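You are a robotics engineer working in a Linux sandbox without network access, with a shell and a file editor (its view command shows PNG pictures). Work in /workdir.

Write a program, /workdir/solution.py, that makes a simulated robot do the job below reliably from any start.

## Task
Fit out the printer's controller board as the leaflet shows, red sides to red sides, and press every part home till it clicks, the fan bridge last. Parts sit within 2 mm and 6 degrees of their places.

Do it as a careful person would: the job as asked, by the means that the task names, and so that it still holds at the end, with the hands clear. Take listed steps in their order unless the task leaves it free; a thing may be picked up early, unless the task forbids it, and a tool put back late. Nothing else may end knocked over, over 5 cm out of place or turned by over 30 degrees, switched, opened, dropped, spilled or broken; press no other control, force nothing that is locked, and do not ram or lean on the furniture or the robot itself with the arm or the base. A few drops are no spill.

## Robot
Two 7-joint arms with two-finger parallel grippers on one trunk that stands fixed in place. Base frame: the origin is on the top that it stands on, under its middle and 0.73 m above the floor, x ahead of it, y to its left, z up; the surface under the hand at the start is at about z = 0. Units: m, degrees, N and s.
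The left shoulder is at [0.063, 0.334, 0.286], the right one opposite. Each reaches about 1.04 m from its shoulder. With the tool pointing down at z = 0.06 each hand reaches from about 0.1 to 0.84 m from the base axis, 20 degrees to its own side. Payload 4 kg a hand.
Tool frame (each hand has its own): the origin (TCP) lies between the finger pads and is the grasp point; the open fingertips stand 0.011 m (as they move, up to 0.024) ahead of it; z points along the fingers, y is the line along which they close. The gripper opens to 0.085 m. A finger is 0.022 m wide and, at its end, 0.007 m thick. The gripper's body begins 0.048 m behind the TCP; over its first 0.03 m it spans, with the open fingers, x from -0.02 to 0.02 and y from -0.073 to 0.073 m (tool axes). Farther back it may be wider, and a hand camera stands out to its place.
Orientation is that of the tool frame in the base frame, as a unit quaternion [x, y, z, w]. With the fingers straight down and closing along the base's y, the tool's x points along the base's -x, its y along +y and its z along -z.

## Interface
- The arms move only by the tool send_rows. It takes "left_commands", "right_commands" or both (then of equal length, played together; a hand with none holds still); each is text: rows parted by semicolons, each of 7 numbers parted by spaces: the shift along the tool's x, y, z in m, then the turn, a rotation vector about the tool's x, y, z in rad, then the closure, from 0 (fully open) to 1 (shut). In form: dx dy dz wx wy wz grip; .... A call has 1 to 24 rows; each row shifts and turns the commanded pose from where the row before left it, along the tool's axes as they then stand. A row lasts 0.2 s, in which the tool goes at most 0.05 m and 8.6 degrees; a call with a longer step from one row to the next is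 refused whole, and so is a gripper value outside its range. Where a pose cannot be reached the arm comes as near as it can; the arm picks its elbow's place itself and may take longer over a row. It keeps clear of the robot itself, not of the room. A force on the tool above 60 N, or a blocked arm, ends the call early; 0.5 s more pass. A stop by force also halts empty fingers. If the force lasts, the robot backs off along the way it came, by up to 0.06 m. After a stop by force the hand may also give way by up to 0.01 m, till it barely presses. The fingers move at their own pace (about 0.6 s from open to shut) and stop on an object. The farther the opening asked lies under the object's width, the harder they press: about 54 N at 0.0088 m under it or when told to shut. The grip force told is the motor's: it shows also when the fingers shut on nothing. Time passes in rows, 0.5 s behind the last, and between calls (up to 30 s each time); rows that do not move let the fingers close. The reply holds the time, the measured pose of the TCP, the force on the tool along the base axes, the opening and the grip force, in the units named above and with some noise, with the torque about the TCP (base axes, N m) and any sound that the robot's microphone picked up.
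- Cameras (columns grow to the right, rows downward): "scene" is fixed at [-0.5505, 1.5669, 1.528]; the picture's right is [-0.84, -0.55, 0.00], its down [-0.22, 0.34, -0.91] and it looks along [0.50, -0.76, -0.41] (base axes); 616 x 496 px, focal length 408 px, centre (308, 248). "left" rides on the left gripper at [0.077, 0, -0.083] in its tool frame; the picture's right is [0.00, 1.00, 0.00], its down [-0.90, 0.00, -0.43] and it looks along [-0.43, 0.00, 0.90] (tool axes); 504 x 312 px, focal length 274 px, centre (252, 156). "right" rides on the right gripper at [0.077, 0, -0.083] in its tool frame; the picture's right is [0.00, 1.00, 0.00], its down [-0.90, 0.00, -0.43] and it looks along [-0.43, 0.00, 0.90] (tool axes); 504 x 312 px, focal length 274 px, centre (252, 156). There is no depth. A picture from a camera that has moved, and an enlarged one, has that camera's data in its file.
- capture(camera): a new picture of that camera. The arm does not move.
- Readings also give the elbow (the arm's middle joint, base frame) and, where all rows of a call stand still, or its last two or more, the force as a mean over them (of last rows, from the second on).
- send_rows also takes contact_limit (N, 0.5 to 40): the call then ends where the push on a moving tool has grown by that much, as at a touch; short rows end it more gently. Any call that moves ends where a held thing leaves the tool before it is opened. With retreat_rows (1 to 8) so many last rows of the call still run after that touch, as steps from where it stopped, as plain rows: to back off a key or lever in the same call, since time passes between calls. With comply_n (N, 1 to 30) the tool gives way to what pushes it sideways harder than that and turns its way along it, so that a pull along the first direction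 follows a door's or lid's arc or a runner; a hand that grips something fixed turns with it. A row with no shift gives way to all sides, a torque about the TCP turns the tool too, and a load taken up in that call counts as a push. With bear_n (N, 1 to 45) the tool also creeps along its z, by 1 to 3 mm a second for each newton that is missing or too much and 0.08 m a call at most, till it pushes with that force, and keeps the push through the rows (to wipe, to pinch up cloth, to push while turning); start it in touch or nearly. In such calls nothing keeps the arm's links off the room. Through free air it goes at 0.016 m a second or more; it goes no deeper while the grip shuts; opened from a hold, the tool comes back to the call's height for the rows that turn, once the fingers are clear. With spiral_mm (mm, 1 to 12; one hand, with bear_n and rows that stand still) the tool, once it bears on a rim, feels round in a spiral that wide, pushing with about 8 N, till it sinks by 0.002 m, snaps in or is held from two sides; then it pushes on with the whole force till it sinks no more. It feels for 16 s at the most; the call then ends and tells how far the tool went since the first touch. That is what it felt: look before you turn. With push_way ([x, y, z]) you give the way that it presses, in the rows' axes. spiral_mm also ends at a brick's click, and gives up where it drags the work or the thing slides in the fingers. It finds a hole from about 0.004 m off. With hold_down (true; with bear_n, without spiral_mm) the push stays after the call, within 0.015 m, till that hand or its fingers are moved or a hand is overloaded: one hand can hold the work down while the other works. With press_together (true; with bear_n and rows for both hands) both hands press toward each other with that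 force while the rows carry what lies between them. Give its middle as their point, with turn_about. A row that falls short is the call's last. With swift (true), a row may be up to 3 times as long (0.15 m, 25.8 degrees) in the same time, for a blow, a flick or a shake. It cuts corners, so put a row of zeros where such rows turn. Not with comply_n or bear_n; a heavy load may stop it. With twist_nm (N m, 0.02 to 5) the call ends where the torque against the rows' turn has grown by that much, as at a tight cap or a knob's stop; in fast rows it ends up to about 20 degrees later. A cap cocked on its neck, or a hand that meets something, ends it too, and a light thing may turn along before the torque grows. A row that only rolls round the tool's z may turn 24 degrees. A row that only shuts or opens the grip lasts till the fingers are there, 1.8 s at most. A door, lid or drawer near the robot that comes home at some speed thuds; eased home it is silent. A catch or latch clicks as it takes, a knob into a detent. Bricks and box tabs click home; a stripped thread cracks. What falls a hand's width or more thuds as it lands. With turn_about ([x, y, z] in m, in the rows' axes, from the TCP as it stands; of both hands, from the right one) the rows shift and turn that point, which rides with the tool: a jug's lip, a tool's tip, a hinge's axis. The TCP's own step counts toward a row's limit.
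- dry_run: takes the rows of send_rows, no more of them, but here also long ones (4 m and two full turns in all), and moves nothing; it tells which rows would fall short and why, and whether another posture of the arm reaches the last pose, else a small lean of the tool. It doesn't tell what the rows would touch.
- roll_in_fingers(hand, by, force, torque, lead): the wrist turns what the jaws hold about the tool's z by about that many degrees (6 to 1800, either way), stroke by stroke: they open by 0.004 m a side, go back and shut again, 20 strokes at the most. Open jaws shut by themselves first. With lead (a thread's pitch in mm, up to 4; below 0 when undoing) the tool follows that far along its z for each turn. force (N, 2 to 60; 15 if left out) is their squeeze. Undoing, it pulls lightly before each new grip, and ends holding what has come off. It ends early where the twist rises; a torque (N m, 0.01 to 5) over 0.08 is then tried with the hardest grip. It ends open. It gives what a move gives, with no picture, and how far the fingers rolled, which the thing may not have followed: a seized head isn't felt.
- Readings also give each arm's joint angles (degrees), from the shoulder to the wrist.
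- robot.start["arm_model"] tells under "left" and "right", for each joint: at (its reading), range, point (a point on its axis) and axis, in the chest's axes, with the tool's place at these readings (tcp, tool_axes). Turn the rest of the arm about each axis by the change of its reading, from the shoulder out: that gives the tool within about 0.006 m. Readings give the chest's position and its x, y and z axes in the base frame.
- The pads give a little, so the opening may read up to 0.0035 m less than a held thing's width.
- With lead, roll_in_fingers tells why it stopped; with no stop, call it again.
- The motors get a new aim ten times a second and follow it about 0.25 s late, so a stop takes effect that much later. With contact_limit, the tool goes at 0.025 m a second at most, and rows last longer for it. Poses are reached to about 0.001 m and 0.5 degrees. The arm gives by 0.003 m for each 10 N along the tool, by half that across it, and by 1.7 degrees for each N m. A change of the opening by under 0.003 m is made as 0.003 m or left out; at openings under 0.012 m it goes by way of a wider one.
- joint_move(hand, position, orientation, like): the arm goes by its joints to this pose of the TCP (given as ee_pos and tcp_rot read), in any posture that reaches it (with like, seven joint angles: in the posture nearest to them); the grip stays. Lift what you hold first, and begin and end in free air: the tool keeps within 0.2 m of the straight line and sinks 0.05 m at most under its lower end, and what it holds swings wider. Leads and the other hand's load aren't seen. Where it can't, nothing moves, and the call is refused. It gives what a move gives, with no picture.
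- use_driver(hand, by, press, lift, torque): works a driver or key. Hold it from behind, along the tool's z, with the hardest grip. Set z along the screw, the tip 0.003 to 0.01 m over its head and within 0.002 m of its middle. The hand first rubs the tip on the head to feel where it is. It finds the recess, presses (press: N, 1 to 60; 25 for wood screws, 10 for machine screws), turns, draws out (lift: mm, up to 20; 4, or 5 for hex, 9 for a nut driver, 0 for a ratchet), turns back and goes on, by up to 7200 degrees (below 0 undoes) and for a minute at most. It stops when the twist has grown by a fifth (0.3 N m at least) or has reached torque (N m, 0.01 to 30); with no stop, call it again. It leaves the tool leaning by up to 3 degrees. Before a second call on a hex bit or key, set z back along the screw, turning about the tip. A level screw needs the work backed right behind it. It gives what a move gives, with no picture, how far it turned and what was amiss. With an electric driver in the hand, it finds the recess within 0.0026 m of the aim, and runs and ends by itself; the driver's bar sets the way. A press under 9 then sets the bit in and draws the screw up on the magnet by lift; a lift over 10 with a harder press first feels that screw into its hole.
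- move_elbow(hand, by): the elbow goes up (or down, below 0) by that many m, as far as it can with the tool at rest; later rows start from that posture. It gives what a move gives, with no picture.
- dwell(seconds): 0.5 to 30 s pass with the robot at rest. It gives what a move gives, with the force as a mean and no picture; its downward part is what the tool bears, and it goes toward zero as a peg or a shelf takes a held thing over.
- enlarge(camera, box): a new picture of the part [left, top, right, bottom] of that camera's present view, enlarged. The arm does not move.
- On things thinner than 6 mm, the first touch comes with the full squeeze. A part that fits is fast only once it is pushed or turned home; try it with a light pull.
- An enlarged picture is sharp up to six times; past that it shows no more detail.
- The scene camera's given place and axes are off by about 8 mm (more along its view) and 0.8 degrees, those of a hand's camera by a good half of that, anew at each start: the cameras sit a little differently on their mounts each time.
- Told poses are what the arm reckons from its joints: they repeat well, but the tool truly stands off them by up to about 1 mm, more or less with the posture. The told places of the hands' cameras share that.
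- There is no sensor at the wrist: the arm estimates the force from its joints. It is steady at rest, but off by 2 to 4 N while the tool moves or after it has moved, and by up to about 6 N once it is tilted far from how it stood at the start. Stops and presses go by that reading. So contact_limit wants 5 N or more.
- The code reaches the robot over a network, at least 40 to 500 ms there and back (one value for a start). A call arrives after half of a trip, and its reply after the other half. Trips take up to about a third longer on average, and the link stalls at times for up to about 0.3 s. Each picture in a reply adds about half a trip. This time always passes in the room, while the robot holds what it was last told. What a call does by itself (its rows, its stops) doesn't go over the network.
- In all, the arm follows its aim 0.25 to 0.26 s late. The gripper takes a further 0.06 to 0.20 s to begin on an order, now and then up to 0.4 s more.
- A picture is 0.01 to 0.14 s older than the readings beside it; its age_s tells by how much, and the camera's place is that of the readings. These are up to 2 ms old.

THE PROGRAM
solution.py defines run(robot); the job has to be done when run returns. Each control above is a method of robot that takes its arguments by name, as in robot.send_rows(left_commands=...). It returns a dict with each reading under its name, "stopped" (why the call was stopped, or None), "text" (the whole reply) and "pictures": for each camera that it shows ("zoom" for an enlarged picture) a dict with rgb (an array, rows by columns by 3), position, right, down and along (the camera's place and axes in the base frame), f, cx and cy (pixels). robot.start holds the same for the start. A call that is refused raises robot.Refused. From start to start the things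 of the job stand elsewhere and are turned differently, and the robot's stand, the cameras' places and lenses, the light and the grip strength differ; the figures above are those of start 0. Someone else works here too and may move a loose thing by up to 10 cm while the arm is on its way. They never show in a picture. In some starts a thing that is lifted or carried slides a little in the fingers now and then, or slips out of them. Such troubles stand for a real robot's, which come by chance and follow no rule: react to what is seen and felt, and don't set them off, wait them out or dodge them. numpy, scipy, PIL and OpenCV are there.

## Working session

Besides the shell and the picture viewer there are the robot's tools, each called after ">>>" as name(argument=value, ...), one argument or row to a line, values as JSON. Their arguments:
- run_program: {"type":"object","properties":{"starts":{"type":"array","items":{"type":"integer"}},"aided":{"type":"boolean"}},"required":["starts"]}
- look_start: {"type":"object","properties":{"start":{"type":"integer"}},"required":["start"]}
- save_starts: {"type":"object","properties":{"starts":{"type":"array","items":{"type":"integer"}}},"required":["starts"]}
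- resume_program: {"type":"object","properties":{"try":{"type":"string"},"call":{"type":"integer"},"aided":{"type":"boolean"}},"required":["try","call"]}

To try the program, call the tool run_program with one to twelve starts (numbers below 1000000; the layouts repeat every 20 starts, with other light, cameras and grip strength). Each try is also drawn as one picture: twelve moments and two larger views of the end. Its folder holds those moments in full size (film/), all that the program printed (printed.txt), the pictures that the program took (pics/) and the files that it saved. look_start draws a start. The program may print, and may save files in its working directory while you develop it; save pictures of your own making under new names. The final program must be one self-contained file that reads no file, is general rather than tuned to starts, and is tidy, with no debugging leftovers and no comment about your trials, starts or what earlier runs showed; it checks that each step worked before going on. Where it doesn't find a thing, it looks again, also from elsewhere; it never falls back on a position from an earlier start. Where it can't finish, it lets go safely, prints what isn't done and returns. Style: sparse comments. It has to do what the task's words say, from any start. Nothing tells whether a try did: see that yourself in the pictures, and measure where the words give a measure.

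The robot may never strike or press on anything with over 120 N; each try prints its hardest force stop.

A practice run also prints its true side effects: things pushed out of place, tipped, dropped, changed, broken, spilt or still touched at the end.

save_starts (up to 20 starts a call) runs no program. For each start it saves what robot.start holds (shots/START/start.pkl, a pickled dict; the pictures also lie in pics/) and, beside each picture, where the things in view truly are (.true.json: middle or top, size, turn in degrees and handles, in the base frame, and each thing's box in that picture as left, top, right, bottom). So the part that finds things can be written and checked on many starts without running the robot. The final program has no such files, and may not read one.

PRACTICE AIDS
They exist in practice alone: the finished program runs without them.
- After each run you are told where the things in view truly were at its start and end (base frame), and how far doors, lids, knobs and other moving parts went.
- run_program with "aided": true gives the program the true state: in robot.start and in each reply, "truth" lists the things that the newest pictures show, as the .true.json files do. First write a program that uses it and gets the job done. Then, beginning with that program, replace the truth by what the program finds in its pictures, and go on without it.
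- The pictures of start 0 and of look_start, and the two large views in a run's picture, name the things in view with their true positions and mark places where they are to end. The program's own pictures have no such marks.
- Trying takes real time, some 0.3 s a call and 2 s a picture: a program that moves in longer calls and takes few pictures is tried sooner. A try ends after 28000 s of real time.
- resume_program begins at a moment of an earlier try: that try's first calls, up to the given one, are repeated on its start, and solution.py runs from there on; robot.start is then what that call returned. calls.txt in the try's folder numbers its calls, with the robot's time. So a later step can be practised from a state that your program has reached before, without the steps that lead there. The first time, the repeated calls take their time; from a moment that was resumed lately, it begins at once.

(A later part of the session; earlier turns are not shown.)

```bash
cd /workdir && cat dev/e_edges.py dev/f_colour.py dev/g_find.py
```

```text
# ---------------------------------------------------------------- pictures and edge fitting

PICTURE, FOCAL = np.array([504.0, 312.0]), 273.9


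class View:
    """One picture of a hand's camera, with the fingers that may hide things in it."""

    def __init__(self, arms, hand, picture):
        self.hand, self.mounts, self.rgb, self.f = hand, arms.mount, picture["rgb"], picture["f"]
        self.centre = np.array([picture["cx"], picture["cy"]]) - 0.5
        self.size = np.array(self.rgb.shape[1::-1])
        axes = np.array([picture[k] for k in ("right", "down", "along")]).T
        self.told = pose(picture["position"], Rotation.from_matrix(axes).as_matrix())
        self.fingers = [(finger_shape(arms.opening(h)), arms.tool(h)) for h in HANDS]
        self.gain, self.nudge = arms.gain[hand], np.zeros(6)
        self.smooth = cv2.GaussianBlur(np.sqrt(self.rgb.astype(np.float32) / 255), (0, 0), 0.9)

    @property
    def pose(self):
        return self.told @ self.mounts[self.hand]

    def project(self, points, camera=None):
        Q = apply(inv(self.pose if camera is None else camera), points)
        return self.f * Q[..., :2] / np.maximum(Q[..., 2:], 0.01) + self.centre

    def rays(self, pixels):
        xy = (np.asarray(pixels) - self.centre) / self.f
        return np.concatenate([xy, np.ones(xy.shape[:-1] + (1,))], -1) @ self.pose[:3, :3].T

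    def on_level(self, pixels, z):
        eye, rays = self.pose[:3, 3], self.rays(pixels)
        return eye + rays * (z - eye[2]) / np.minimum(rays[..., 2:], -1e-3)

    def inside(self, pixels, border=0):
        return ((pixels >= border) & (pixels <= self.size - 1 - border)).all(-1)

    def hidden(self, points, others=()):
        eye, covered = self.pose[:3, 3], np.zeros(len(points), bool)
        for shape, T in [*self.fingers, *others]:
            covered |= shape.cast(apply(inv(T), eye), (points - eye) @ T[:3, :3]).min(0) < 0.997
        return covered


def find_edges(view, camera, shape, T, reach, others):
    """Model edge samples, the planes through the camera in which the picture shows them, and their weights."""
    index = shape.outline(apply(inv(T), camera[:3, 3]))
    points = apply(T, shape.points[index])
    pixels, scale = view.project(points, camera), view.f / np.maximum(apply(inv(camera), points)[:, 2], 0.01)
    along = view.project(points + 1e-4 * shape.tangents[index] @ T[:3, :3].T, camera) - pixels
    keep = view.inside(pixels, 3) & (np.linalg.norm(along, axis=1) > 0.3e-4 * scale) & ~view.hidden(points, others)
    if not keep.any():
        return index[:0], np.zeros((0, 3)), np.zeros(0), 1.0
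    index, pixels, along, scale = index[keep], pixels[keep], unit(along[keep]), np.median(scale[keep])
    across, span = along[:, ::-1] * [1, -1], int(max(3, np.ceil(2 * reach * scale)))
    steps = np.arange(-span - 1, span + 2)
    grids = [(pixels[:, None] + steps[:, None] * across[:, None] + t * along[:, None]).astype(np.float32) for t in (-1.5, 0, 1.5)]
    profile = sum(cv2.remap(view.smooth, g[..., 0], g[..., 1], cv2.INTER_LINEAR, borderMode=cv2.BORDER_REPLICATE) for g in grids) / 3
    slope, steps = np.linalg.norm(profile[:, 2:] - profile[:, :-2], axis=2), steps[2:-2]
    peaks = slope[:, 1:-1] * ((slope[:, 1:-1] >= slope[:, :-2]) & (slope[:, 1:-1] >= slope[:, 2:]))
    rows, k = np.arange(len(index)), (np.sqrt(peaks) * np.exp(-0.5 * (steps / (reach * scale + 1)) ** 2)).argmax(1)
    a, b, c = slope[rows, k], slope[rows, k + 1], slope[rows, k + 2]
    offset = steps[k] + np.clip(0.5 * (a - c) / np.minimum(a - 2 * b + c, -1e-6), -0.5, 0.5)
    found = (pixels + offset[:, None] * across - view.centre) / view.f
    planes = unit(np.c_[across, -(across * found).sum(1)])
    return index, planes, np.clip((peaks[rows, k] - 0.015) / 0.07, 0, 1), 1 / scale


def fit_edges(shape, T, views, reaches, slack=(3, 3, 3, 15, 15, 15), others=(), wander=0.6, calibrate=False):
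    """Refine a pose (slack in mm and degrees); gives it, as the first view has it, and the share of edges borne out."""
    stances = []
    for view in views:
        view.stance = next((i for i, S in enumerate(stances) if np.abs(S - view.told).max() < 0.001), len(stances))
        stances += [view.told] * (view.stance == len(stances))
    spread = np.r_[slack, [4, 4, 4, 0.6, 0.6, 0.6] * 2, np.tile(wander * np.repeat([1, 0.2], 3), len(stances))].reshape(-1, 6) * np.repeat([MM, np.pi / 180], 3)
    spread[1:4] *= 1 if calibrate else 1e-3
    state, support = np.zeros_like(spread), 0.0
    for view in views if calibrate else ():
        state[3 + view.stance] = view.nudge
    for reach in np.array(reaches) * MM:
        H, g, good, seen = np.diag(spread.ravel() ** -2), (state / spread ** 2).ravel(), 0.0, 1e-9
        S = T @ twist(state[0])
        for view in views:
            blocks = [0, 1 + HANDS.index(view.hand), 3 + view.stance]
            camera = view.pose @ twist(state[blocks[1]] + state[blocks[2]])
            index, planes, weight, pixel = find_edges(view, camera, shape, S, reach, others)
            relative, local = inv(camera) @ S, shape.points[index]
            points, normals = apply(relative, local), planes @ relative[:3, :3]
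            miss, own = (points * planes).sum(1), -np.c_[planes, np.cross(points, planes)]
            J = np.c_[normals @ twist(state[0])[:3, :3].T, np.cross(local, normals), own, own]
            good, seen = good + weight @ np.exp(-0.5 * (miss / (0.15 * MM + 0.5 * pixel)) ** 2), seen + len(index)
            weight = weight / (1 + (miss / (0.4 * reach + 0.4 * pixel)) ** 2) / (0.3 * MM + 1.5 * pixel + 0.5 * reach) ** 2
            columns = (6 * np.array(blocks)[:, None] + np.arange(6)).ravel()
            H[np.ix_(columns, columns)] += J.T @ (J * weight[:, None])
            g[columns] += J.T @ (weight * miss)
        state, support = state - np.linalg.solve(H, g).reshape(-1, 6), good / seen
    if calibrate:
        for hand, change in zip(HANDS, state[1:3]):
            views[0].mounts[hand] = views[0].mounts[hand] @ twist(change)
    return T @ twist(state[0]), support


# ---------------------------------------------------------------- finding things by their colours

HUES = {"red": (1, 11), "orange": (26, 8), "gold": (46, 13), "green": (128, 26), "blue": (223, 16), "purple": (277, 22)}
LEVEL = np.array([1, 1, 0, 0, 0, 1])


def ramp(x, zero, one):
    return np.clip((x - zero) / (one - zero), 0, 1)


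def table_pixels(rgb):
    pixels = rgb[::2, ::2].reshape(-1, 3) + 1.0
    plain = pixels[(np.ptp(pixels, axis=1) < 0.25 * pixels.max(1)) & (pixels.min(1) > 50) & (pixels.max(1) < 200)]
    return plain if len(plain) > 100 else np.full((1, 3), 150.0)


def white_balance(rgb):
    plain = table_pixels(rgb)
    return 1 / np.median(plain / plain.mean(1)[:, None], axis=0)


def memberships(rgb):
    """How well each pixel passes for each colour, allowing for glare and shade, and for the bare table."""
    top, low = rgb.max(2), rgb.min(2)
    hue = cv2.cvtColor(rgb, cv2.COLOR_RGB2HSV)[..., 0]
    vivid = ramp((top - low) / (top + 25), 0.09, 0.24)
    plain, dark, bright = 1 - vivid, ramp(top, 60, 25), ramp(low, 185, 220)
    m = {name: vivid * np.exp(-0.5 * (((hue - mean + 180) % 360 - 180) / width) ** 2) for name, (mean, width) in HUES.items()}
    m["navy"] = np.maximum(plain, np.minimum(2 * m["blue"], 1) * ramp(top - low, 135, 95))
    for name in HUES:
        m[name] = np.maximum(np.minimum(1.3 * m[name], 1), plain * np.maximum(0.65 * bright, 0.5 * dark))
    m["white"] = plain * (0.5 * ramp(top, 50, 100) + 0.5 * ramp(top, 150, 200))
    m["grey"] = plain * (0.5 + 0.5 * ramp(top, 50, 90))
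    m["black"] = np.maximum(dark, plain * (0.5 * ramp(top, 230, 170) + 0.5 * ramp(top, 110, 60)))
    m["metal"] = np.maximum(plain, 0.7)
    m["pin"] = np.maximum(m["gold"], 0.9 * plain)
    m["any"] = np.ones_like(top)
    return np.array([m[name] for name in COLOURS]), plain * (1 - bright) * (1 - 0.5 * dark)


class Scan:
    """What a view, or a window of it round a point, shows beyond the table and the things already known."""

    def __init__(self, view, things=(), point=None, half=0.03):
        self.view, self.eye, self.trust = view, view.pose[:3, 3], 1.0
        low, high, self.cell = np.zeros(2, int), view.size, 0.0012
        scale = view.f / np.linalg.norm(self.eye - (self.eye * [1, 1, 0] if point is None else point))
        if point is not None:
            low, high = (np.clip(view.project(point) + s * half * scale, 0, view.size).astype(int) for s in (-1, 1))
            self.cell = half / 70
        self.step = max(1, int(self.cell * scale + 0.5))
        self.corner, self.size, self.cell = low, (high - low) // self.step, self.step / scale
        high = low + self.size * self.step
        small = cv2.resize(view.rgb[low[1]:high[1], low[0]:high[0]], tuple(self.size), interpolation=cv2.INTER_AREA)
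        self.rgb = np.float32(small * view.gain * (150 / np.median(table_pixels(small)) if point is None else 1))
        self.member, self.known = memberships(self.rgb)
        self.rays = np.float32(view.rays((np.indices(self.size).T + 0.5) * self.step + low - 0.5))
        self.depth, self.maps = np.full(small.shape[:2], 9, np.float32), {}
        for shape, T in view.fingers + [(t.shape, t.pose) for t in things]:
            self.add(shape, T)

    def cells(self, pixels):
        return (pixels + 0.5 - self.corner) / self.step

    def add(self, shape, T):
        margin = int(np.ceil(1.1 * MM / self.cell))
        cells = self.cells(self.view.project(apply(T, shape.corners)))
        x0, y0, x1, y1 = np.clip(np.r_[cells.min(0) - margin, cells.max(0) + margin + 1], 0, np.tile(self.size, 2)).astype(int)
        if x0 == x1 or y0 == y1:
            return
        box = np.s_[y0:y1, x0:x1]
        hits = shape.cast(apply(inv(T), self.eye), self.rays[box].reshape(-1, 3) @ T[:3, :3]).reshape(-1, y1 - y0, x1 - x0)
        colours = np.where(np.isfinite(hits.min(0)), np.array([COLOURS.index(c) for c in shape.colours])[hits.argmin(0)], -1)
        for c in np.unique(colours[colours >= 0]):
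            near = cv2.dilate(np.uint8(colours == c), np.ones((2 * margin + 1,) * 2))
            self.known[box] = np.maximum(self.known[box], near * self.member[c][box])
        self.depth[box], self.maps = np.minimum(self.depth[box], hits.min(0)), {}

    def unexplained(self, point, hue):
        extra = np.maximum(self.member[COLOURS.index(hue)] - np.maximum(self.known, self.member[COLOURS.index("orange")]), 0)
        u, v = np.clip(self.cells(self.view.project(point)), 0, self.size - 1).astype(int)
        return cv2.GaussianBlur(extra, (0, 0), 3 * MM / self.cell)[v, u]

    def evidence(self, shape, blur):
        maps, done = self.maps.setdefault(blur, (np.zeros(self.member.shape, np.float32), set()))
        for c in {COLOURS.index(name) for name in shape.colours} - done:
            maps[c] = cv2.GaussianBlur(self.member[c] - np.maximum(self.known, 0.5), (0, 0), max(0.3, blur * MM / self.cell))
            done.add(c)
        return maps

    def score(self, shape, poses, blur, count):
        """Area (mm2) in which a shape at each pose would explain the picture, less that in which it would not."""
        toward = np.einsum("nji,nj->ni", poses[:, :3, :3], self.eye - poses[:, :3, 3]) - shape.middle
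        keys, which = np.unique((toward @ DIRECTIONS.T).argmax(1), return_inverse=True)
        points, colours, area = (np.array(a)[which] for a in zip(*(shape.look(k, count) for k in keys)))
        relative = inv(self.view.pose) @ poses
        Q = points @ relative[:, :3, :3].transpose(0, 2, 1) + relative[:, None, :3, 3]
        cells = self.cells(self.view.f * Q[..., :2] / np.maximum(Q[..., 2:], 0.01) + self.view.centre)
        u, v = (np.clip(cells[..., k], 0, self.size[k] - 1).astype(int) for k in (0, 1))
        seen = (np.abs(cells[..., 0] - u) < 1.5) & (np.abs(cells[..., 1] - v) < 1.5) & (Q[..., 2] < self.depth[v, u] + 0.004)
        return (self.evidence(shape, blur)[colours, v, u] * seen).sum(1) * area * self.trust


def search(shape, poses, scans, stages, random, free=1, count=100, settle=None):
    """Hill climbing from many poses; stages are (kept, tries, mm, degrees). Gives poses and scores, the best first."""
    def rate(candidates, blur):
        return sum(scan.score(shape, candidates, blur, count) for scan in scans)

    for kept, tries, mm, degrees in stages:
        blur = 1.0 if mm > 1.5 else 0.3
        scores = rate(poses, blur)
        poses = poses[np.argsort(-scores)[:kept]]
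        steps = random.normal(size=(len(poses), tries, 6)) * np.repeat([mm * MM, np.radians(degrees)], 3) * free
        steps *= np.linspace(0, 1.3, tries)[:, None] ** 0.5
        moved = np.repeat(poses[:, None], tries, 1)
        middle = moved[..., :3, :3] @ shape.middle + moved[..., :3, 3] + steps[..., :3]
        moved[..., :3, :3] = Rotation.from_rotvec(steps[..., 3:].reshape(-1, 3)).as_matrix().reshape(len(poses), tries, 3, 3) @ moved[..., :3, :3]
        moved[..., :3, 3] = middle - moved[..., :3, :3] @ shape.middle
        moved = settle(moved.reshape(-1, 4, 4)) if settle else moved.reshape(-1, 4, 4)
        scores = rate(moved, blur).reshape(len(poses), tries)
        poses, scores = moved[np.arange(len(poses)) * tries + scores.argmax(1)], scores.max(1)
    order = np.argsort(-scores)
    return poses[order], scores[order]


# ---------------------------------------------------------------- finding the things of the job

REACHES = (2, 1.6, 1.2, 1, 0.8, 0.6, 0.45, 0.3)
ANY_TURN = Rotation.random(1500, random_state=1).as_matrix()
SPOT_HUES = {"red": ("blue driver", "gold driver", "red fuse", "relay"), "gold": ("blue driver", "gold driver", "relay", "stick"),
             "green": ("gold driver", "plug"), "blue": ("blue driver", "blue fuse"), "purple": ("blue driver",)}


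@functools.cache
def resting_turns(shape):
    """For each broad face of a shape's hull, the turns in which the shape lies on it."""
    hull = ConvexHull(shape.corners)
    corners, normals = shape.corners[hull.simplices], hull.equations[:, :3]
    areas = np.linalg.norm(np.cross(corners[:, 1] - corners[:, 0], corners[:, 2] - corners[:, 0]), axis=1) / 2
    areas, faces = (normals @ normals.T > 0.999) @ areas, []
    for i in np.argsort(-areas):
        if areas[i] > 10 * MM ** 2 and all(normals[i] @ n < 0.985 for n in faces):
            faces.append(normals[i])
    faces = [n for n in faces if np.abs(n).max() > 0.95]
    return [np.array([turn(UP, yaw) @ Rotation.align_vectors(-UP, n)[0].as_matrix() for yaw in range(0, 360, 12)]) for n in faces]


def placed(turns, local, points):
    """Poses with the given turns that put a point of the shape at the given points."""
    poses = np.tile(np.eye(4), (len(turns), 1, 1))
    poses[:, :3, :3], poses[:, :3, 3] = turns, points - turns @ local
    return poses


def resting(shape, low=-0.0005, high=0.024):
    def settle(poses):
        lowest = (poses[:, 2, :3] @ shape.corners.T).min(1) + poses[:, 2, 3]
        poses[:, 2, 3] += np.clip(lowest, low, high) - lowest
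        return poses
    return settle


def showing(views, point, radius=0.008):
    """The views in which a point is well inside and not behind a finger."""
    return [v for v in views if v.inside(v.project(point), radius * v.f / np.linalg.norm(point - v.pose[:3, 3])) and not v.hidden(point[None])[0]]


def guesses(shape, point, hue, scans, random):
    """Poses, lying on a face or at any slant, in which a shape would explain a coloured spot and what is round it."""
    tinted = np.array([c == hue or (c, hue) == ("pin", "gold") for c in shape.colours])
    local = np.average((shape.lo + shape.hi)[tinted] / 2, 0, np.prod(shape.hi - shape.lo, 1)[tinted]) if tinted.any() else shape.middle
    settle, found = resting(shape), []
    for turns in resting_turns(shape):
        seeds = placed(np.tile(turns, (12, 1, 1)), local, point + random.normal(0, 0.003, (12 * len(turns), 3)))
        seeds[::2] = resting(shape, 0, 0)(seeds[::2])
        poses, scores = search(shape, settle(seeds), scans, [(12, 12, 2.5, 7), (5, 20, 1.6, 4), (3, 24, 0.7, 3)], random, LEVEL + [0, 0, 1, 0, 0, 0], settle=settle)
        found += zip(scores[:2], poses)
    seeds = placed(ANY_TURN, local, point + random.normal(0, 0.002, (len(ANY_TURN), 3)))
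    poses, scores = search(shape, settle(seeds), scans, [(50, 12, 3, 14), (24, 20, 2, 9), (12, 24, 1.2, 5), (8, 24, 0.6, 3)], random, settle=settle)
    return sorted(found + list(zip(scores[:4], poses)), key=lambda f: -f[0])


def refine(shape, poses, scans, others=(), wander=0.6):
    """Edge fit from several poses; gives the best pose, its edge support and its colour score for each view."""
    results = []
    for T in poses:
        T, support = fit_edges(shape, T, [s.view for s in scans], REACHES, others=others, wander=wander)
        results.append((T, support, sum(s.score(shape, T[None], 0.3, 400)[0] for s in scans) / sum(s.trust for s in scans)))
    return max(results, key=lambda r: merit(*r[1:]))


def merit(support, score):
    return 300 * support + score


def nearby(things, point, reach=0.03):
    return [(t.shape, t.pose) for t in things if t.shape.distance(apply(inv(t.pose), point[None]))[0] < reach]


def identify(names, point, hue, scans, things, random):
    """The part, of those named, that is best seen at a spot: name, pose, edge support, colour score."""
    tries = {name: guesses(SHAPES[name], point, hue, scans, random) for name in names}
    best, results = max(found[0][0] for found in tries.values()), []
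    for name, found in tries.items():
        poses = [T for score, T in found[:8] if score > best - 0.25 * abs(best) - 30 * len(scans)]
        if poses:
            results.append((name, *refine(SHAPES[name], poses, scans, nearby(things, point))))
    return max(results, key=lambda r: merit(*r[2:]))


def bench_grid(board, z, cell):
    x, y = np.meshgrid(np.arange(-0.08, 0.5, cell), board.pose[1, 3] + np.arange(-0.4, 0.4, cell), indexing="ij")
    return np.dstack([x, y, np.full_like(x, z)])


def from_above(scan, image, grid):
    pixels = (scan.cells(scan.view.project(grid)) - 0.5).astype(np.float32)
    return cv2.remap(image.astype(np.float32), pixels[..., 0], pixels[..., 1], cv2.INTER_LINEAR)


def find_spots(scans, board):
    """Coloured spots that the known things do not explain, as (strength, point, hue); the strongest first."""
    grids, heat = np.array([bench_grid(board, z, 0.002) for z in (0.005, 0.013, 0.021, 0.032)]), 0
    for scan in scans:
        extra = [np.maximum(scan.member[COLOURS.index(c)] - np.maximum(scan.known, scan.member[COLOURS.index("orange")]), 0) for c in SPOT_HUES]
        heat = heat + np.array([[cv2.GaussianBlur(from_above(scan, image, grid), (0, 0), 1.5) for grid in grids] for image in extra]) ** 2
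    spots = []
    while len(spots) < 40 and heat.max() > 0.12:
        k, *cell = np.unravel_index(heat.argmax(), heat.shape)
        spots.append((heat.max(), grids[tuple(cell)], list(SPOT_HUES)[k]))
        heat[k] *= np.linalg.norm(grids[0, ..., :2] - spots[-1][1][:2], axis=2) > 0.014
    return spots


def find_parts(spots, zooms, things, random):
    """The parts that explain the spots, given the enlargements taken at each stance; the surest first."""
    found = []
    for strength, point, hue in spots:
        known = things + [t for _, t in found]
        views = [min(some, key=lambda v: np.abs(v.project(point) / v.size - 0.5).max()) for some in (showing(z, point, 0.012) for z in zooms) if some]
        scans = [Scan(view, known, point) for view in views]
        left = [scan.unexplained(point, hue) for scan in scans]
        if sum(left) < 0.25:
            continue
        for scan, share in zip(scans, left):
            scan.trust = np.clip(1.5 * share / max(left), 0.1, 1)
        name, T, support, score = identify(SPOT_HUES[hue], point, hue, scans, known, random)
        debug("spot", point, hue, round(float(strength), 2), np.round(left, 2), name, support, score)
        if support > 0.5 and score > 12 and merit(support, score) > 190:
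            found.append((merit(support, score), Thing(name, SHAPES[name], T)))
    return [thing for _, thing in sorted(found, key=lambda f: -f[0])]


def level_poses(xs, ys, yaws, base=np.eye(3)):
    return np.array([pose((x, y, 0), R) for R in [turn(UP, yaw) @ base for yaw in yaws] for x in xs for y in ys])


def find_board(view, random):
    seeds = level_poses(np.arange(0.14, 0.42, 0.008), np.arange(-0.3, 0.5, 0.008), (-100, -90, -80))
    poses, scores = search(BOARD, seeds, [Scan(view)], [(40, 20, 4, 4), (10, 30, 2, 2), (4, 30, 1, 1)], random, LEVEL, 300)
    debug("board", poses[0][:3, 3], scores[0])
    return Thing("board", BOARD, poses[0]) if scores[0] > 500 else None


def calibrate(board, views, random):
    """Find the board's pose together with the way each camera sits on its hand."""
    for view in views:
        seeds = np.array([shifted(board.pose, (x * MM, y * MM, 0)) for x in range(-22, 23, 2) for y in range(-22, 23, 2)])
        T = search(BOARD, seeds, [Scan(view)], [(6, 20, 2, 1), (3, 24, 1, 0.5), (2, 24, 0.5, 0.2)], random, LEVEL, 1200)[0][0]
        view.nudge = untwist(inv(view.pose) @ board.pose @ inv(T) @ view.pose)
    board.pose, support = fit_edges(BOARD, board.pose, views, (2, 2, 1.5, 1.5, 1, 1, 1, 0.7, 0.7, 0.5, 0.5, 0.4, 0.3, 0.3), (20, 20, 0.5, 0.1, 0.1, 5), wander=0.4, calibrate=True)
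    return support


def find_leaflet(views, board):
    """Its foot is a long step from table to paper behind the board; its ends are steps along its leaning face."""
    def steps(T, along, across, axis):
        grid, total = apply(T, along[:, None] + across), 0
        for view, level in zip(views, levels):
            image = cv2.remap(level, np.float32(view.project(grid)), None, cv2.INTER_LINEAR)
            image[(image == 0) | view.hidden(grid.reshape(-1, 3)).reshape(image.shape)] = np.nan
            rise = np.nan_to_num(image[4:] - image[:-4])
            total = total + np.clip(rise, -0.3, 0.3).mean(1)
        return along[2:-2, axis], cv2.blur(total, (1, 3)).ravel()

    tries, levels = [], [np.log(view.rgb.max(2) + np.float32(20)) for view in views]
    for yaw in range(-8, 9, 2):
        T = pose(board.pose[:3, 3], turn(UP, yaw))
        x, rise = steps(T, np.arange(0.09, 0.28, 0.002)[:, None] * [1, 0, 0], np.arange(-0.17, 0.17, 0.005)[:, None] * [0, 1, 0], 0)
        tries.append((rise.max(), T @ pose((x[rise.argmax()], 0, 0), turn((0, 1, 0), 20))))
    T = max(tries, key=lambda t: t[0])[1]
    y, rise = steps(T, np.arange(-0.31, 0.31, 0.002)[:, None] * [0, 1, 0], np.arange(0.005, 0.08, 0.004)[:, None] * UP, 1)
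    return Thing("leaflet", LEAFLET, shifted(T @ pose((0, y[(rise[:-210] - rise[210:]).argmax()] + 0.21, 0)), (-0.003, 0, 0)))


def find_holders(scans, board, random):
    holders = []
    seeds = level_poses(np.arange(0.05, 0.42, 0.025), board.pose[1, 3] + np.arange(-0.4, 0.401, 0.025), range(0, 180, 20))
    for _ in HOLDERS:
        poses, scores = search(HOLDERS[0], seeds, scans, [(20, 20, 10, 8), (6, 30, 4, 4), (3, 30, 1.5, 1.5)], random, LEVEL, 200)
        debug("holder", scores[0], poses[0][:3, 3])
        if scores[0] < 2000:
            break
        near = [s.view for s in scans]
        fits = [(*fit_edges(shape, poses[0] @ pose(R=turn(UP, yaw)), near, (4, 3, 2, 1.5, 1, 0.7), (5, 5, 0.1, 0.1, 0.1, 5)), shape)
                for shape in HOLDERS for yaw in (0, 180)]
        T, _, shape = max(fits, key=lambda f: f[1])
        holders.append(Thing("holder", shape, T))
        for scan in scans:
            scan.add(shape, T)
    return holders


def find_bridge(scans, board):
    """The fan is a dark ring between a lighter hub and a lighter frame; the deck's edges tell which way it points."""
    grid, r = bench_grid(board, 0.043, 0.002), np.hypot(*np.indices((25, 25)) - 12) * 2
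    zones = [np.float32(zone / zone.sum()) for zone in ((r > 10) & (r < 17), r < 6.5, (r > 19.5) & (r < 24))]
    heat = 0
    for scan in scans:
        level = np.log(scan.rgb.max(2) + 20)
        valid = cv2.erode(from_above(scan, scan.depth > (0.045 - scan.eye[2]) / np.minimum(scan.rays[..., 2], -0.01), grid), np.uint8(r < 20)) > 0.9
        image = from_above(scan, level, grid)
        ring, hub, rim = (cv2.filter2D(image, -1, zone) for zone in zones)
        spread = np.sqrt(np.maximum(cv2.filter2D(image ** 2, -1, zones[0]) - ring ** 2, 0))
        heat = heat + valid * np.maximum(np.minimum(hub, rim) - ring - 0.4 * spread, 0)
    heat, best = cv2.GaussianBlur(heat, (0, 0), 0.8), (None, 0.0)
    for _ in range(3):
        point = grid[np.unravel_index(heat.argmax(), heat.shape)]
        views = showing([s.view for s in scans], point, 0.015)
        if heat.max() > 0.05 and views:
            tries = [fit_edges(SHAPES["bridge"], pose(point * [1, 1, 0], turn(UP, yaw)), views, (4, 3, 2, 1), (3, 3, 1, 0.3, 0.3, 8)) for yaw in range(0, 180, 8)]
            result = fit_edges(SHAPES["bridge"], max(tries, key=lambda t: t[1])[0], views, REACHES, (3, 3, 3, 3, 3, 3))
            best = max(best, result, key=lambda b: b[1])
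        heat = heat * (np.linalg.norm(grid - point, axis=2) > 0.02)
    if best[1] < 0.45:
        return []
    for scan in scans:
        scan.add(SHAPES["bridge"], best[0])
    return [Thing("bridge", SHAPES["bridge"], best[0])]
```

```bash
cd /workdir && cat dev/h_motion.py dev/i_grasp.py
```

```text
# ---------------------------------------------------------------- moving the arms

class Trouble(Exception):
    """A step did not work out; the caller looks again and retries."""


def rows_between(start, goal, closure, step):
    d = inv(start) @ goal
    spin = untwist(d)[3:]
    n = int(max(1, np.ceil(np.linalg.norm(d[:3, 3]) / step), np.ceil(np.degrees(np.linalg.norm(spin)) / 8)))
    return [[*Rotation.from_rotvec(-spin * i / n).apply(d[:3, 3] / n), *spin / n, closure] for i in range(n)]


class Arms:
    """Both arms, their cameras, and the things that they have to keep clear of."""

    def __init__(self, robot):
        self.robot, self.reply = robot, robot.start
        self.closure = {h: 0.0 for h in HANDS}
        self.mount = {h: np.eye(4) for h in HANDS}
        self.gain = {h: white_balance(robot.start["pictures"][h]["rgb"]) for h in HANDS}
        self.held = {h: None for h in HANDS}
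        self.things = []
        self.clicks = 0
        self.random = np.random.default_rng(0)

    def call(self, control, **arguments):
        self.reply = {**self.reply, **getattr(self.robot, control)(**arguments)}
        self.clicks += sum(line.count("snap") + line.count("click") for line in self.reply["text"].splitlines() if line.startswith("heard"))
        for hand in HANDS:
            if self.held[hand]:
                part, grasp = self.held[hand]
                part.pose = self.tool(hand) @ inv(grasp.local)
        return self.reply

    def tool(self, hand):
        return pose(self.reply[hand + "_ee_pos"], Rotation.from_quat(self.reply[hand + "_tcp_rot"]).as_matrix())

    def joints(self, hand):
        return np.radians(self.reply[hand + "_joint angles"])

    def opening(self, hand):
        return self.reply[hand + "_opening"]

    def send(self, hand, rows, **options):
        for i in range(0, len(rows), 24):
            text = "; ".join(" ".join(f"{v:.6f}" for v in row) for row in rows[i:i + 24])
            if self.call("send_rows", **{hand + "_commands": text}, **options)["stopped"]:
                break
        return self.reply["stopped"]

    def still(self, hand, count):
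        return [[0, 0, 0, 0, 0, 0, self.closure[hand]]] * count

    def line(self, hand, goal, step=0.02, **options):
        """Straight move; gives the reason if it was stopped."""
        return self.send(hand, rows_between(self.tool(hand), goal, self.closure[hand], step) + self.still(hand, 2), **options)

    def move(self, hand, goal, step=0.02, exact=False, **options):
        """Straight move that has to arrive."""
        for _ in range(4 if exact else 1):
            if self.line(hand, goal, step, **options):
                raise Trouble(f"the {hand} hand was stopped: {self.reply['stopped']}")
            if gap(self.tool(hand), goal) < 0.2 * MM and angle(self.tool(hand), goal) < 0.25:
                break
        if gap(self.tool(hand), goal) > 4 * MM:
            raise Trouble(f"the {hand} hand fell short")

    def set_opening(self, hand, width):
        self.closure[hand] = float(np.clip(1 - width / FULL_OPENING, 0, 1))
        self.send(hand, self.still(hand, 3))

    def gear(self, hand, opening=None, held=None):
        """Balls round a hand, its fingertips and its load."""
        opening = self.opening(hand) if opening is None else opening
        balls = np.r_[hand_balls(opening), [(0, s * (opening / 2 + 0.004), tip_reach(opening) - 0.012, 0.014) for s in (-1, 1)]]
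        if held or self.held[hand]:
            part, grasp = held or self.held[hand]
            half = np.ptp(part.shape.corners, axis=0) / 2
            along = np.array([max(half[0] - 0.015, 0), 0, 0])
            ends = apply(inv(grasp.local), [part.shape.middle - along, part.shape.middle + along])
            balls = np.r_[balls, chain(*ends, 5 if along[0] else 1, np.linalg.norm(half - along))]
        return balls

    def balls(self, hand):
        return arm_balls(hand, self.joints(hand), self.gear(hand))[0]

    def standing(self, *but):
        but = [*but, *(held[0] for held in self.held.values() if held)]
        return [t for t in self.things if t not in but]

    def clearance(self, hand, q, gear, things, other=True):
        """For rows of joint angles, the room to the table, the things and the robot itself."""
        balls = arm_balls(hand, q, gear)
        centres, radii = balls[:, 4:, :3].reshape(-1, 3), balls[:, 4:, 3].ravel()
        free = centres[:, 2] - radii
        for thing in things:
            local = apply(inv(thing.pose), centres)
            near = np.linalg.norm(local - thing.shape.middle, axis=1) - radii < thing.shape.radius + 0.04
            if near.any() and thing.name != "robot":
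                free[near] = np.minimum(free[near], thing.shape.distance(local[near]) - radii[near])
        gaps = [free.reshape(len(balls), -1).min(1), ball_gap(balls, np.r_[TRUNK, COLUMNS[COLUMNS[:, 1] * SIDE[hand] < 0]]),
                ball_gap(balls[:, 11:], COLUMNS), ball_gap(balls[:, 14:], balls[:, :5])]
        return np.min(gaps + ([ball_gap(balls, self.balls(OTHER[hand])) - 0.01] if other else []), 0)

    def choices(self, hand, goal, then=None, gear=None, other=True, but=None):
        """Good postures at a goal, the cheapest first; 'then' is a pose near by and an opening to which the hand goes on."""
        q, room = postures(hand, goal)
        index, things = np.flatnonzero(room > 5), self.standing(but)
        if len(index) and then:
            following, more = postures(hand, then[0])
            room = np.where(np.abs(following - q).max(1) < 1.0, np.minimum(room, more), -1)
            index = np.flatnonzero(room > 5)
            if len(index):
                index = index[self.clearance(hand, following[index], hand_balls(then[1]), things, False) > 0.003]
        if len(index):
            index = index[self.clearance(hand, q[index], self.gear(hand) if gear is None else gear, things, other) > 0.008]
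        cost = np.abs(q - self.joints(hand)) @ JOINT_COST + 2.5 * np.abs(SWIVEL) + 15 / np.maximum(room, 1)
        return [(cost[i], q[i]) for i in sorted(index, key=lambda i: cost[i])]

    def path_clear(self, hand, a, b):
        t = np.linspace(0, 1, 3 + int(np.abs(b - a) @ JOINT_COST / 0.05))
        q = a + (b - a) * t[:, None]
        tcp = forward(hand, q)[0][:, -1]
        along = np.clip((tcp - tcp[0]) @ unit(tcp[-1] - tcp[0]), 0, np.linalg.norm(tcp[-1] - tcp[0]))
        stray = np.linalg.norm(tcp - tcp[0] - along[:, None] * unit(tcp[-1] - tcp[0]), axis=1).max()
        if stray > 0.17 or tcp[:, 2].min() < min(tcp[0, 2], tcp[-1, 2]) - 0.04:
            return False
        free = self.clearance(hand, q, self.gear(hand), self.standing())
        travelled = np.abs(b - a) @ JOINT_COST * t
        needed = np.minimum(0.02, np.minimum(free[0] + 0.03 * travelled, free[-1] + 0.03 * travelled[::-1]) - 0.003)
        return bool((free >= needed).all())

    def route(self, hand, goal):
        """Joint waypoints from the present posture to a goal posture, or None."""
        start = self.joints(hand)
        if self.path_clear(hand, start, goal):
            return [goal]
        outward, inward = [], []
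        for trial in range(80):
            share = self.random.choice([0, 1, self.random.uniform(0.1, 0.9)], p=[0.15, 0.15, 0.7])
            via = start + (goal - start) * share + self.random.normal(0, 0.05 + 0.007 * trial, 7)
            via[1] -= np.sign(via[1]) * self.random.uniform(0, 0.4)
            via = np.clip(via, JOINT_MIN + 0.15, JOINT_MAX - 0.1)
            if self.clearance(hand, via, self.gear(hand), self.standing())[0] < 0.03:
                continue
            first, second = self.path_clear(hand, start, via), self.path_clear(hand, via, goal)
            if first and second:
                return [via, goal]
            for a, b in [(via, v) for v in inward[-3:] if first] + [(v, via) for v in outward[-3:] if second]:
                if self.path_clear(hand, a, b):
                    return [a, b, goal]
            outward += [via] * first
            inward += [via] * second
        return None

    def swing(self, hand, q, goal=None, splits=4):
        """One joint move; where the robot declines it, its halves."""
        places, R = forward(hand, q)
        T = pose(places[0, -1], R[0]) if goal is None else goal
        try:
            self.call("joint_move", hand=hand, position=T[:3, 3].tolist(), like=np.degrees(q).tolist(),
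                      orientation=Rotation.from_matrix(T[:3, :3]).as_quat().tolist())
        except self.robot.Refused:
            debug("refused", hand, splits, np.degrees(self.joints(hand)), np.degrees(q), T[:3, 3])
            return splits > 0 and self.swing(hand, (self.joints(hand) + q) / 2, None, splits - 1) and self.swing(hand, q, goal, splits - 1)
        if self.reply["stopped"]:
            raise Trouble(f"the {hand} arm was stopped: {self.reply['stopped']}")
        return True

    def reach(self, hand, q, goal):
        way = self.route(hand, q)
        return bool(way) and all(self.swing(hand, via) for via in way[:-1]) and self.swing(hand, q, goal)

    def travel(self, hand, goal, among=None, may_park=True):
        """Go to a pose through free air, in one of the given postures or any; the other arm makes way if it has to."""
        for _, q in (among or self.choices(hand, goal))[:4]:
            if self.clearance(hand, q, self.gear(hand), [])[0] > 0 and self.reach(hand, q, goal):
                return
        if not may_park:
            raise Trouble(f"no way for the {hand} arm")
        self.park(OTHER[hand])
        self.travel(hand, goal, among, may_park=False)

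    def park(self, hand):
        """Take a hand out to its own side."""
        spot = np.array([0.3, 0.58 * SIDE[hand], 0.33])
        if np.linalg.norm(self.tool(hand)[:3, 3] - spot) < 0.02:
            return
        goals = [pose(spot, turn(UP, a) @ DOWN) for a in range(0, 360, 45)]
        for goal in sorted(goals, key=lambda T: min([c for c, _ in self.choices(hand, T)], default=99))[:3]:
            try:
                return self.travel(hand, goal, may_park=False)
            except Trouble:
                continue
        raise Trouble(f"the {hand} arm cannot make way")

# ---------------------------------------------------------------- choosing grasps

# Room at each finger on the way in, margin to other things, and the cost of making do with them.
CARE = [(4.5 * MM, 3 * MM, 0.0), (3 * MM, 1.5 * MM, 0.8), (1.8 * MM, 0.7 * MM, 2.5)]
PAD = 11 * MM
FINGER = np.array([(x, y, z) for x in np.linspace(-11, 11, 9) for y, z in ((0, 0), (3.5, 0), (7, 0), (7, -6), (7, -14), (7, -26))]
                  + [(x, y, z) for x in (-7, -2.5, 2.5, 7) for y, z in ((10, -7), (12.5, -12), (14.5, -19), (18, -26))]) * MM


class Grasp:
    """The tool's pose in the part's frame, the width held there, and the opening on the way in."""

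    def __init__(self, local, width, opening, cost=0.0):
        self.local, self.width, self.opening, self.cost = local, width, opening, cost

    @property
    def level(self):
        """The highest level of the part that the fingertips come to."""
        return apply(self.local, (0, 0, tip_reach(self.width)))[2] + PAD * abs(self.local[2, 0])

    def both_ways(self):
        return [self, Grasp(self.local @ HALF_TURN, self.width, self.opening, self.cost)]


class Ground:
    """Heights of the things round a point, widened by each margin."""
    CELL, HALF = 0.7 * MM, 0.075

    def __init__(self, things, point, part=None):
        count = int(2 * self.HALF / self.CELL)
        self.corner, eye = point[:2] - self.HALF, np.r_[point[:2], 10.0]
        cells = np.indices((count, count)).reshape(2, -1).T * self.CELL + self.corner
        rays, reach = np.c_[cells, np.zeros(len(cells))] - eye, np.ones(len(cells))
        for shape, T in nearby([t for t in things if t.shape is not MAST], point, 1.5 * self.HALF):
            reach = np.minimum(reach, shape.cast(apply(inv(T), eye), rays @ T[:3, :3]).min(0))
        height = np.float32(10 * (1 - reach)).reshape(count, count)
        disks = [cv2.getStructuringElement(cv2.MORPH_ELLIPSE, (2 * round(m / self.CELL) + 1,) * 2) for _, m, _ in CARE]
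        self.heights = np.array([cv2.dilate(height, disk) for disk in disks] + [cv2.erode(height, disks[1])])
        if part:
            hovering = self.headroom(apply(part.pose, part.shape.corners), -1)
            self.heights += hovering if abs(hovering) < 1.5 * MM else 0

    def headroom(self, points, level):
        i, j = np.moveaxis(np.clip((points[..., :2] - self.corner) / self.CELL + 0.5, 0, self.heights.shape[1] - 1).astype(int), -1, 0)
        return (points[..., 2] - self.heights[level][i, j]).min(-1)

    def fit(self, R, tips, widths):
        """For each place of the fingertips, the cost of the most careful level at which they fit, and that level's room."""
        cost, room = np.full(len(tips), np.inf), np.zeros(len(tips))
        for level, (side, _, price) in enumerate(CARE):
            finger = np.r_[FINGER + [0, side, 0], FINGER[FINGER[:, 1] == 0] + [0, min(side, 2 * MM), 0]]
            free = np.min([self.headroom((tips + s * widths[:, None] / 2 * R[:, 1])[:, None] + finger * [1, s, 1] @ R.T, level) for s in (-1, 1)], 0)
            here = np.where(free > 0.1 * MM, price + 0.3 * ramp(free, 2 * MM, 0), np.inf)
            cost, room = np.minimum(cost, here), np.where(here < cost, side, room)
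        return cost, room


def tool_axes(axis, degrees):
    y = np.eye(3)[axis]
    z = turn(y, degrees) @ np.roll(y, 1)
    return np.array([np.cross(y, z), y, z]).T


@functools.cache
def pinches(shape, axis, degrees):
    """Ways to pinch a shape along one of its axes from one side: middles of the fingertips, widths, costs."""
    R, cell = tool_axes(axis, degrees), max(0.6 * MM, shape.radius / 70)
    ranges = [[0.0] if k == axis else np.arange(shape.lo[:, k].min() + cell / 2, shape.hi[:, k].max(), cell) for k in range(3)]
    cells = np.stack(np.meshgrid(*ranges), -1).reshape(-1, 3)
    covered = ((cells[:, None] >= shape.lo) & (cells[:, None] <= shape.hi) | (np.arange(3) == axis)).all(2)
    flat, covered = cells[covered.any(1)] @ R, covered[covered.any(1)]
    sturdy = np.where((shape.hi - shape.lo).min(1) > 0.9 * MM, 1, 0.35)
    u, d = (a.reshape(-1, 1) for a in np.meshgrid(shape.middle @ R[:, 0] + np.arange(-16, 17) * MM, flat[:, 2].min() + np.arange(2.5, 25, 0.5) * MM))
    surely, maybe = ((np.abs(flat[:, 0] - u) < PAD + m) & (flat[:, 2] < d + m) for m in (-0.5 * MM, 0.9 * MM))
    faces, areas, middles = [], [], []
    for extent in (shape.hi[:, axis], -shape.lo[:, axis]):
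        outer = np.where(covered, extent, -1)
        faces.append(np.where(maybe, outer.max(1), -1).max(1))
        touch = (surely & (outer.max(1) > faces[-1][:, None] - 0.6 * MM)) * sturdy[outer.argmax(1)]
        areas.append(touch.sum(1) * (cell / MM) ** 2 + 1e-6)
        middles.append(touch @ flat[:, [0, 2]] / (touch.sum(1)[:, None] + 1e-6))
    tips, width, area = np.c_[u, (faces[0] - faces[1]) / 2, d] @ R.T, faces[0] + faces[1], np.minimum(*areas)
    cost = 40 / area + 0.03 * np.abs(middles[0][:, 0] - u[:, 0]) / MM + 0.3 * np.linalg.norm(middles[0] - middles[1], axis=1) / MM
    good = (area > 4) & (width < 0.06) & (width > 3 * MM)
    return tips[good], width[good], cost[good]


def lean(R):
    return np.degrees(np.arccos(np.clip(-R[2, 2], -1, 1)))


def grasps(part, places, most_lean=50, above=-np.inf, below=np.inf):
    """For each side, the best grasp between two levels of the part that fits at all the places (pose, ground); the cheapest first."""
    found = []
    for axis, degrees in itertools.product(range(3), range(0, 360, 15)):
        R = tool_axes(axis, degrees)
        leans = [lean(T[:3, :3] @ R) for T, _ in places]
        if sum(leans) > most_lean * len(places) ** 0.5 or max(leans) > most_lean or (below < np.inf and R[2, 2] < -0.01):
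            continue
        tips, width, cost = pinches(part.shape, axis, degrees)
        keep = (tips[:, 2] - PAD * abs(R[2, 0]) > above) & (tips[:, 2] + PAD * abs(R[2, 0]) < below)
        tips, width, cost, room = tips[keep], width[keep], cost[keep] + sum((a / 30) ** 2 for a in leans), []
        if not len(tips):
            continue
        for T, ground in places:
            price, side = ground.fit(T[:3, :3] @ R, apply(T, tips), width)
            cost, room = cost + price, room + [side]
        i = cost.argmin()
        if cost[i] < np.inf:
            found.append(Grasp(pose(tips[i] - tip_reach(width[i]) * R[:, 2], R), width[i], width[i] + 2 * room[0][i], cost[i]))
    return sorted(found, key=lambda g: g.cost)


def backed(T, distance):
    return T @ pose((0, 0, -distance))


def hands_apart(a, b):
    """Room between two grippers that hold the same part."""
    balls = [hand_balls(g.opening) for g in (a, b)]
    return ball_gap(*(np.c_[apply(g.local, B[:, :3]), B[:, 3]] for g, B in zip((a, b), balls)))
```

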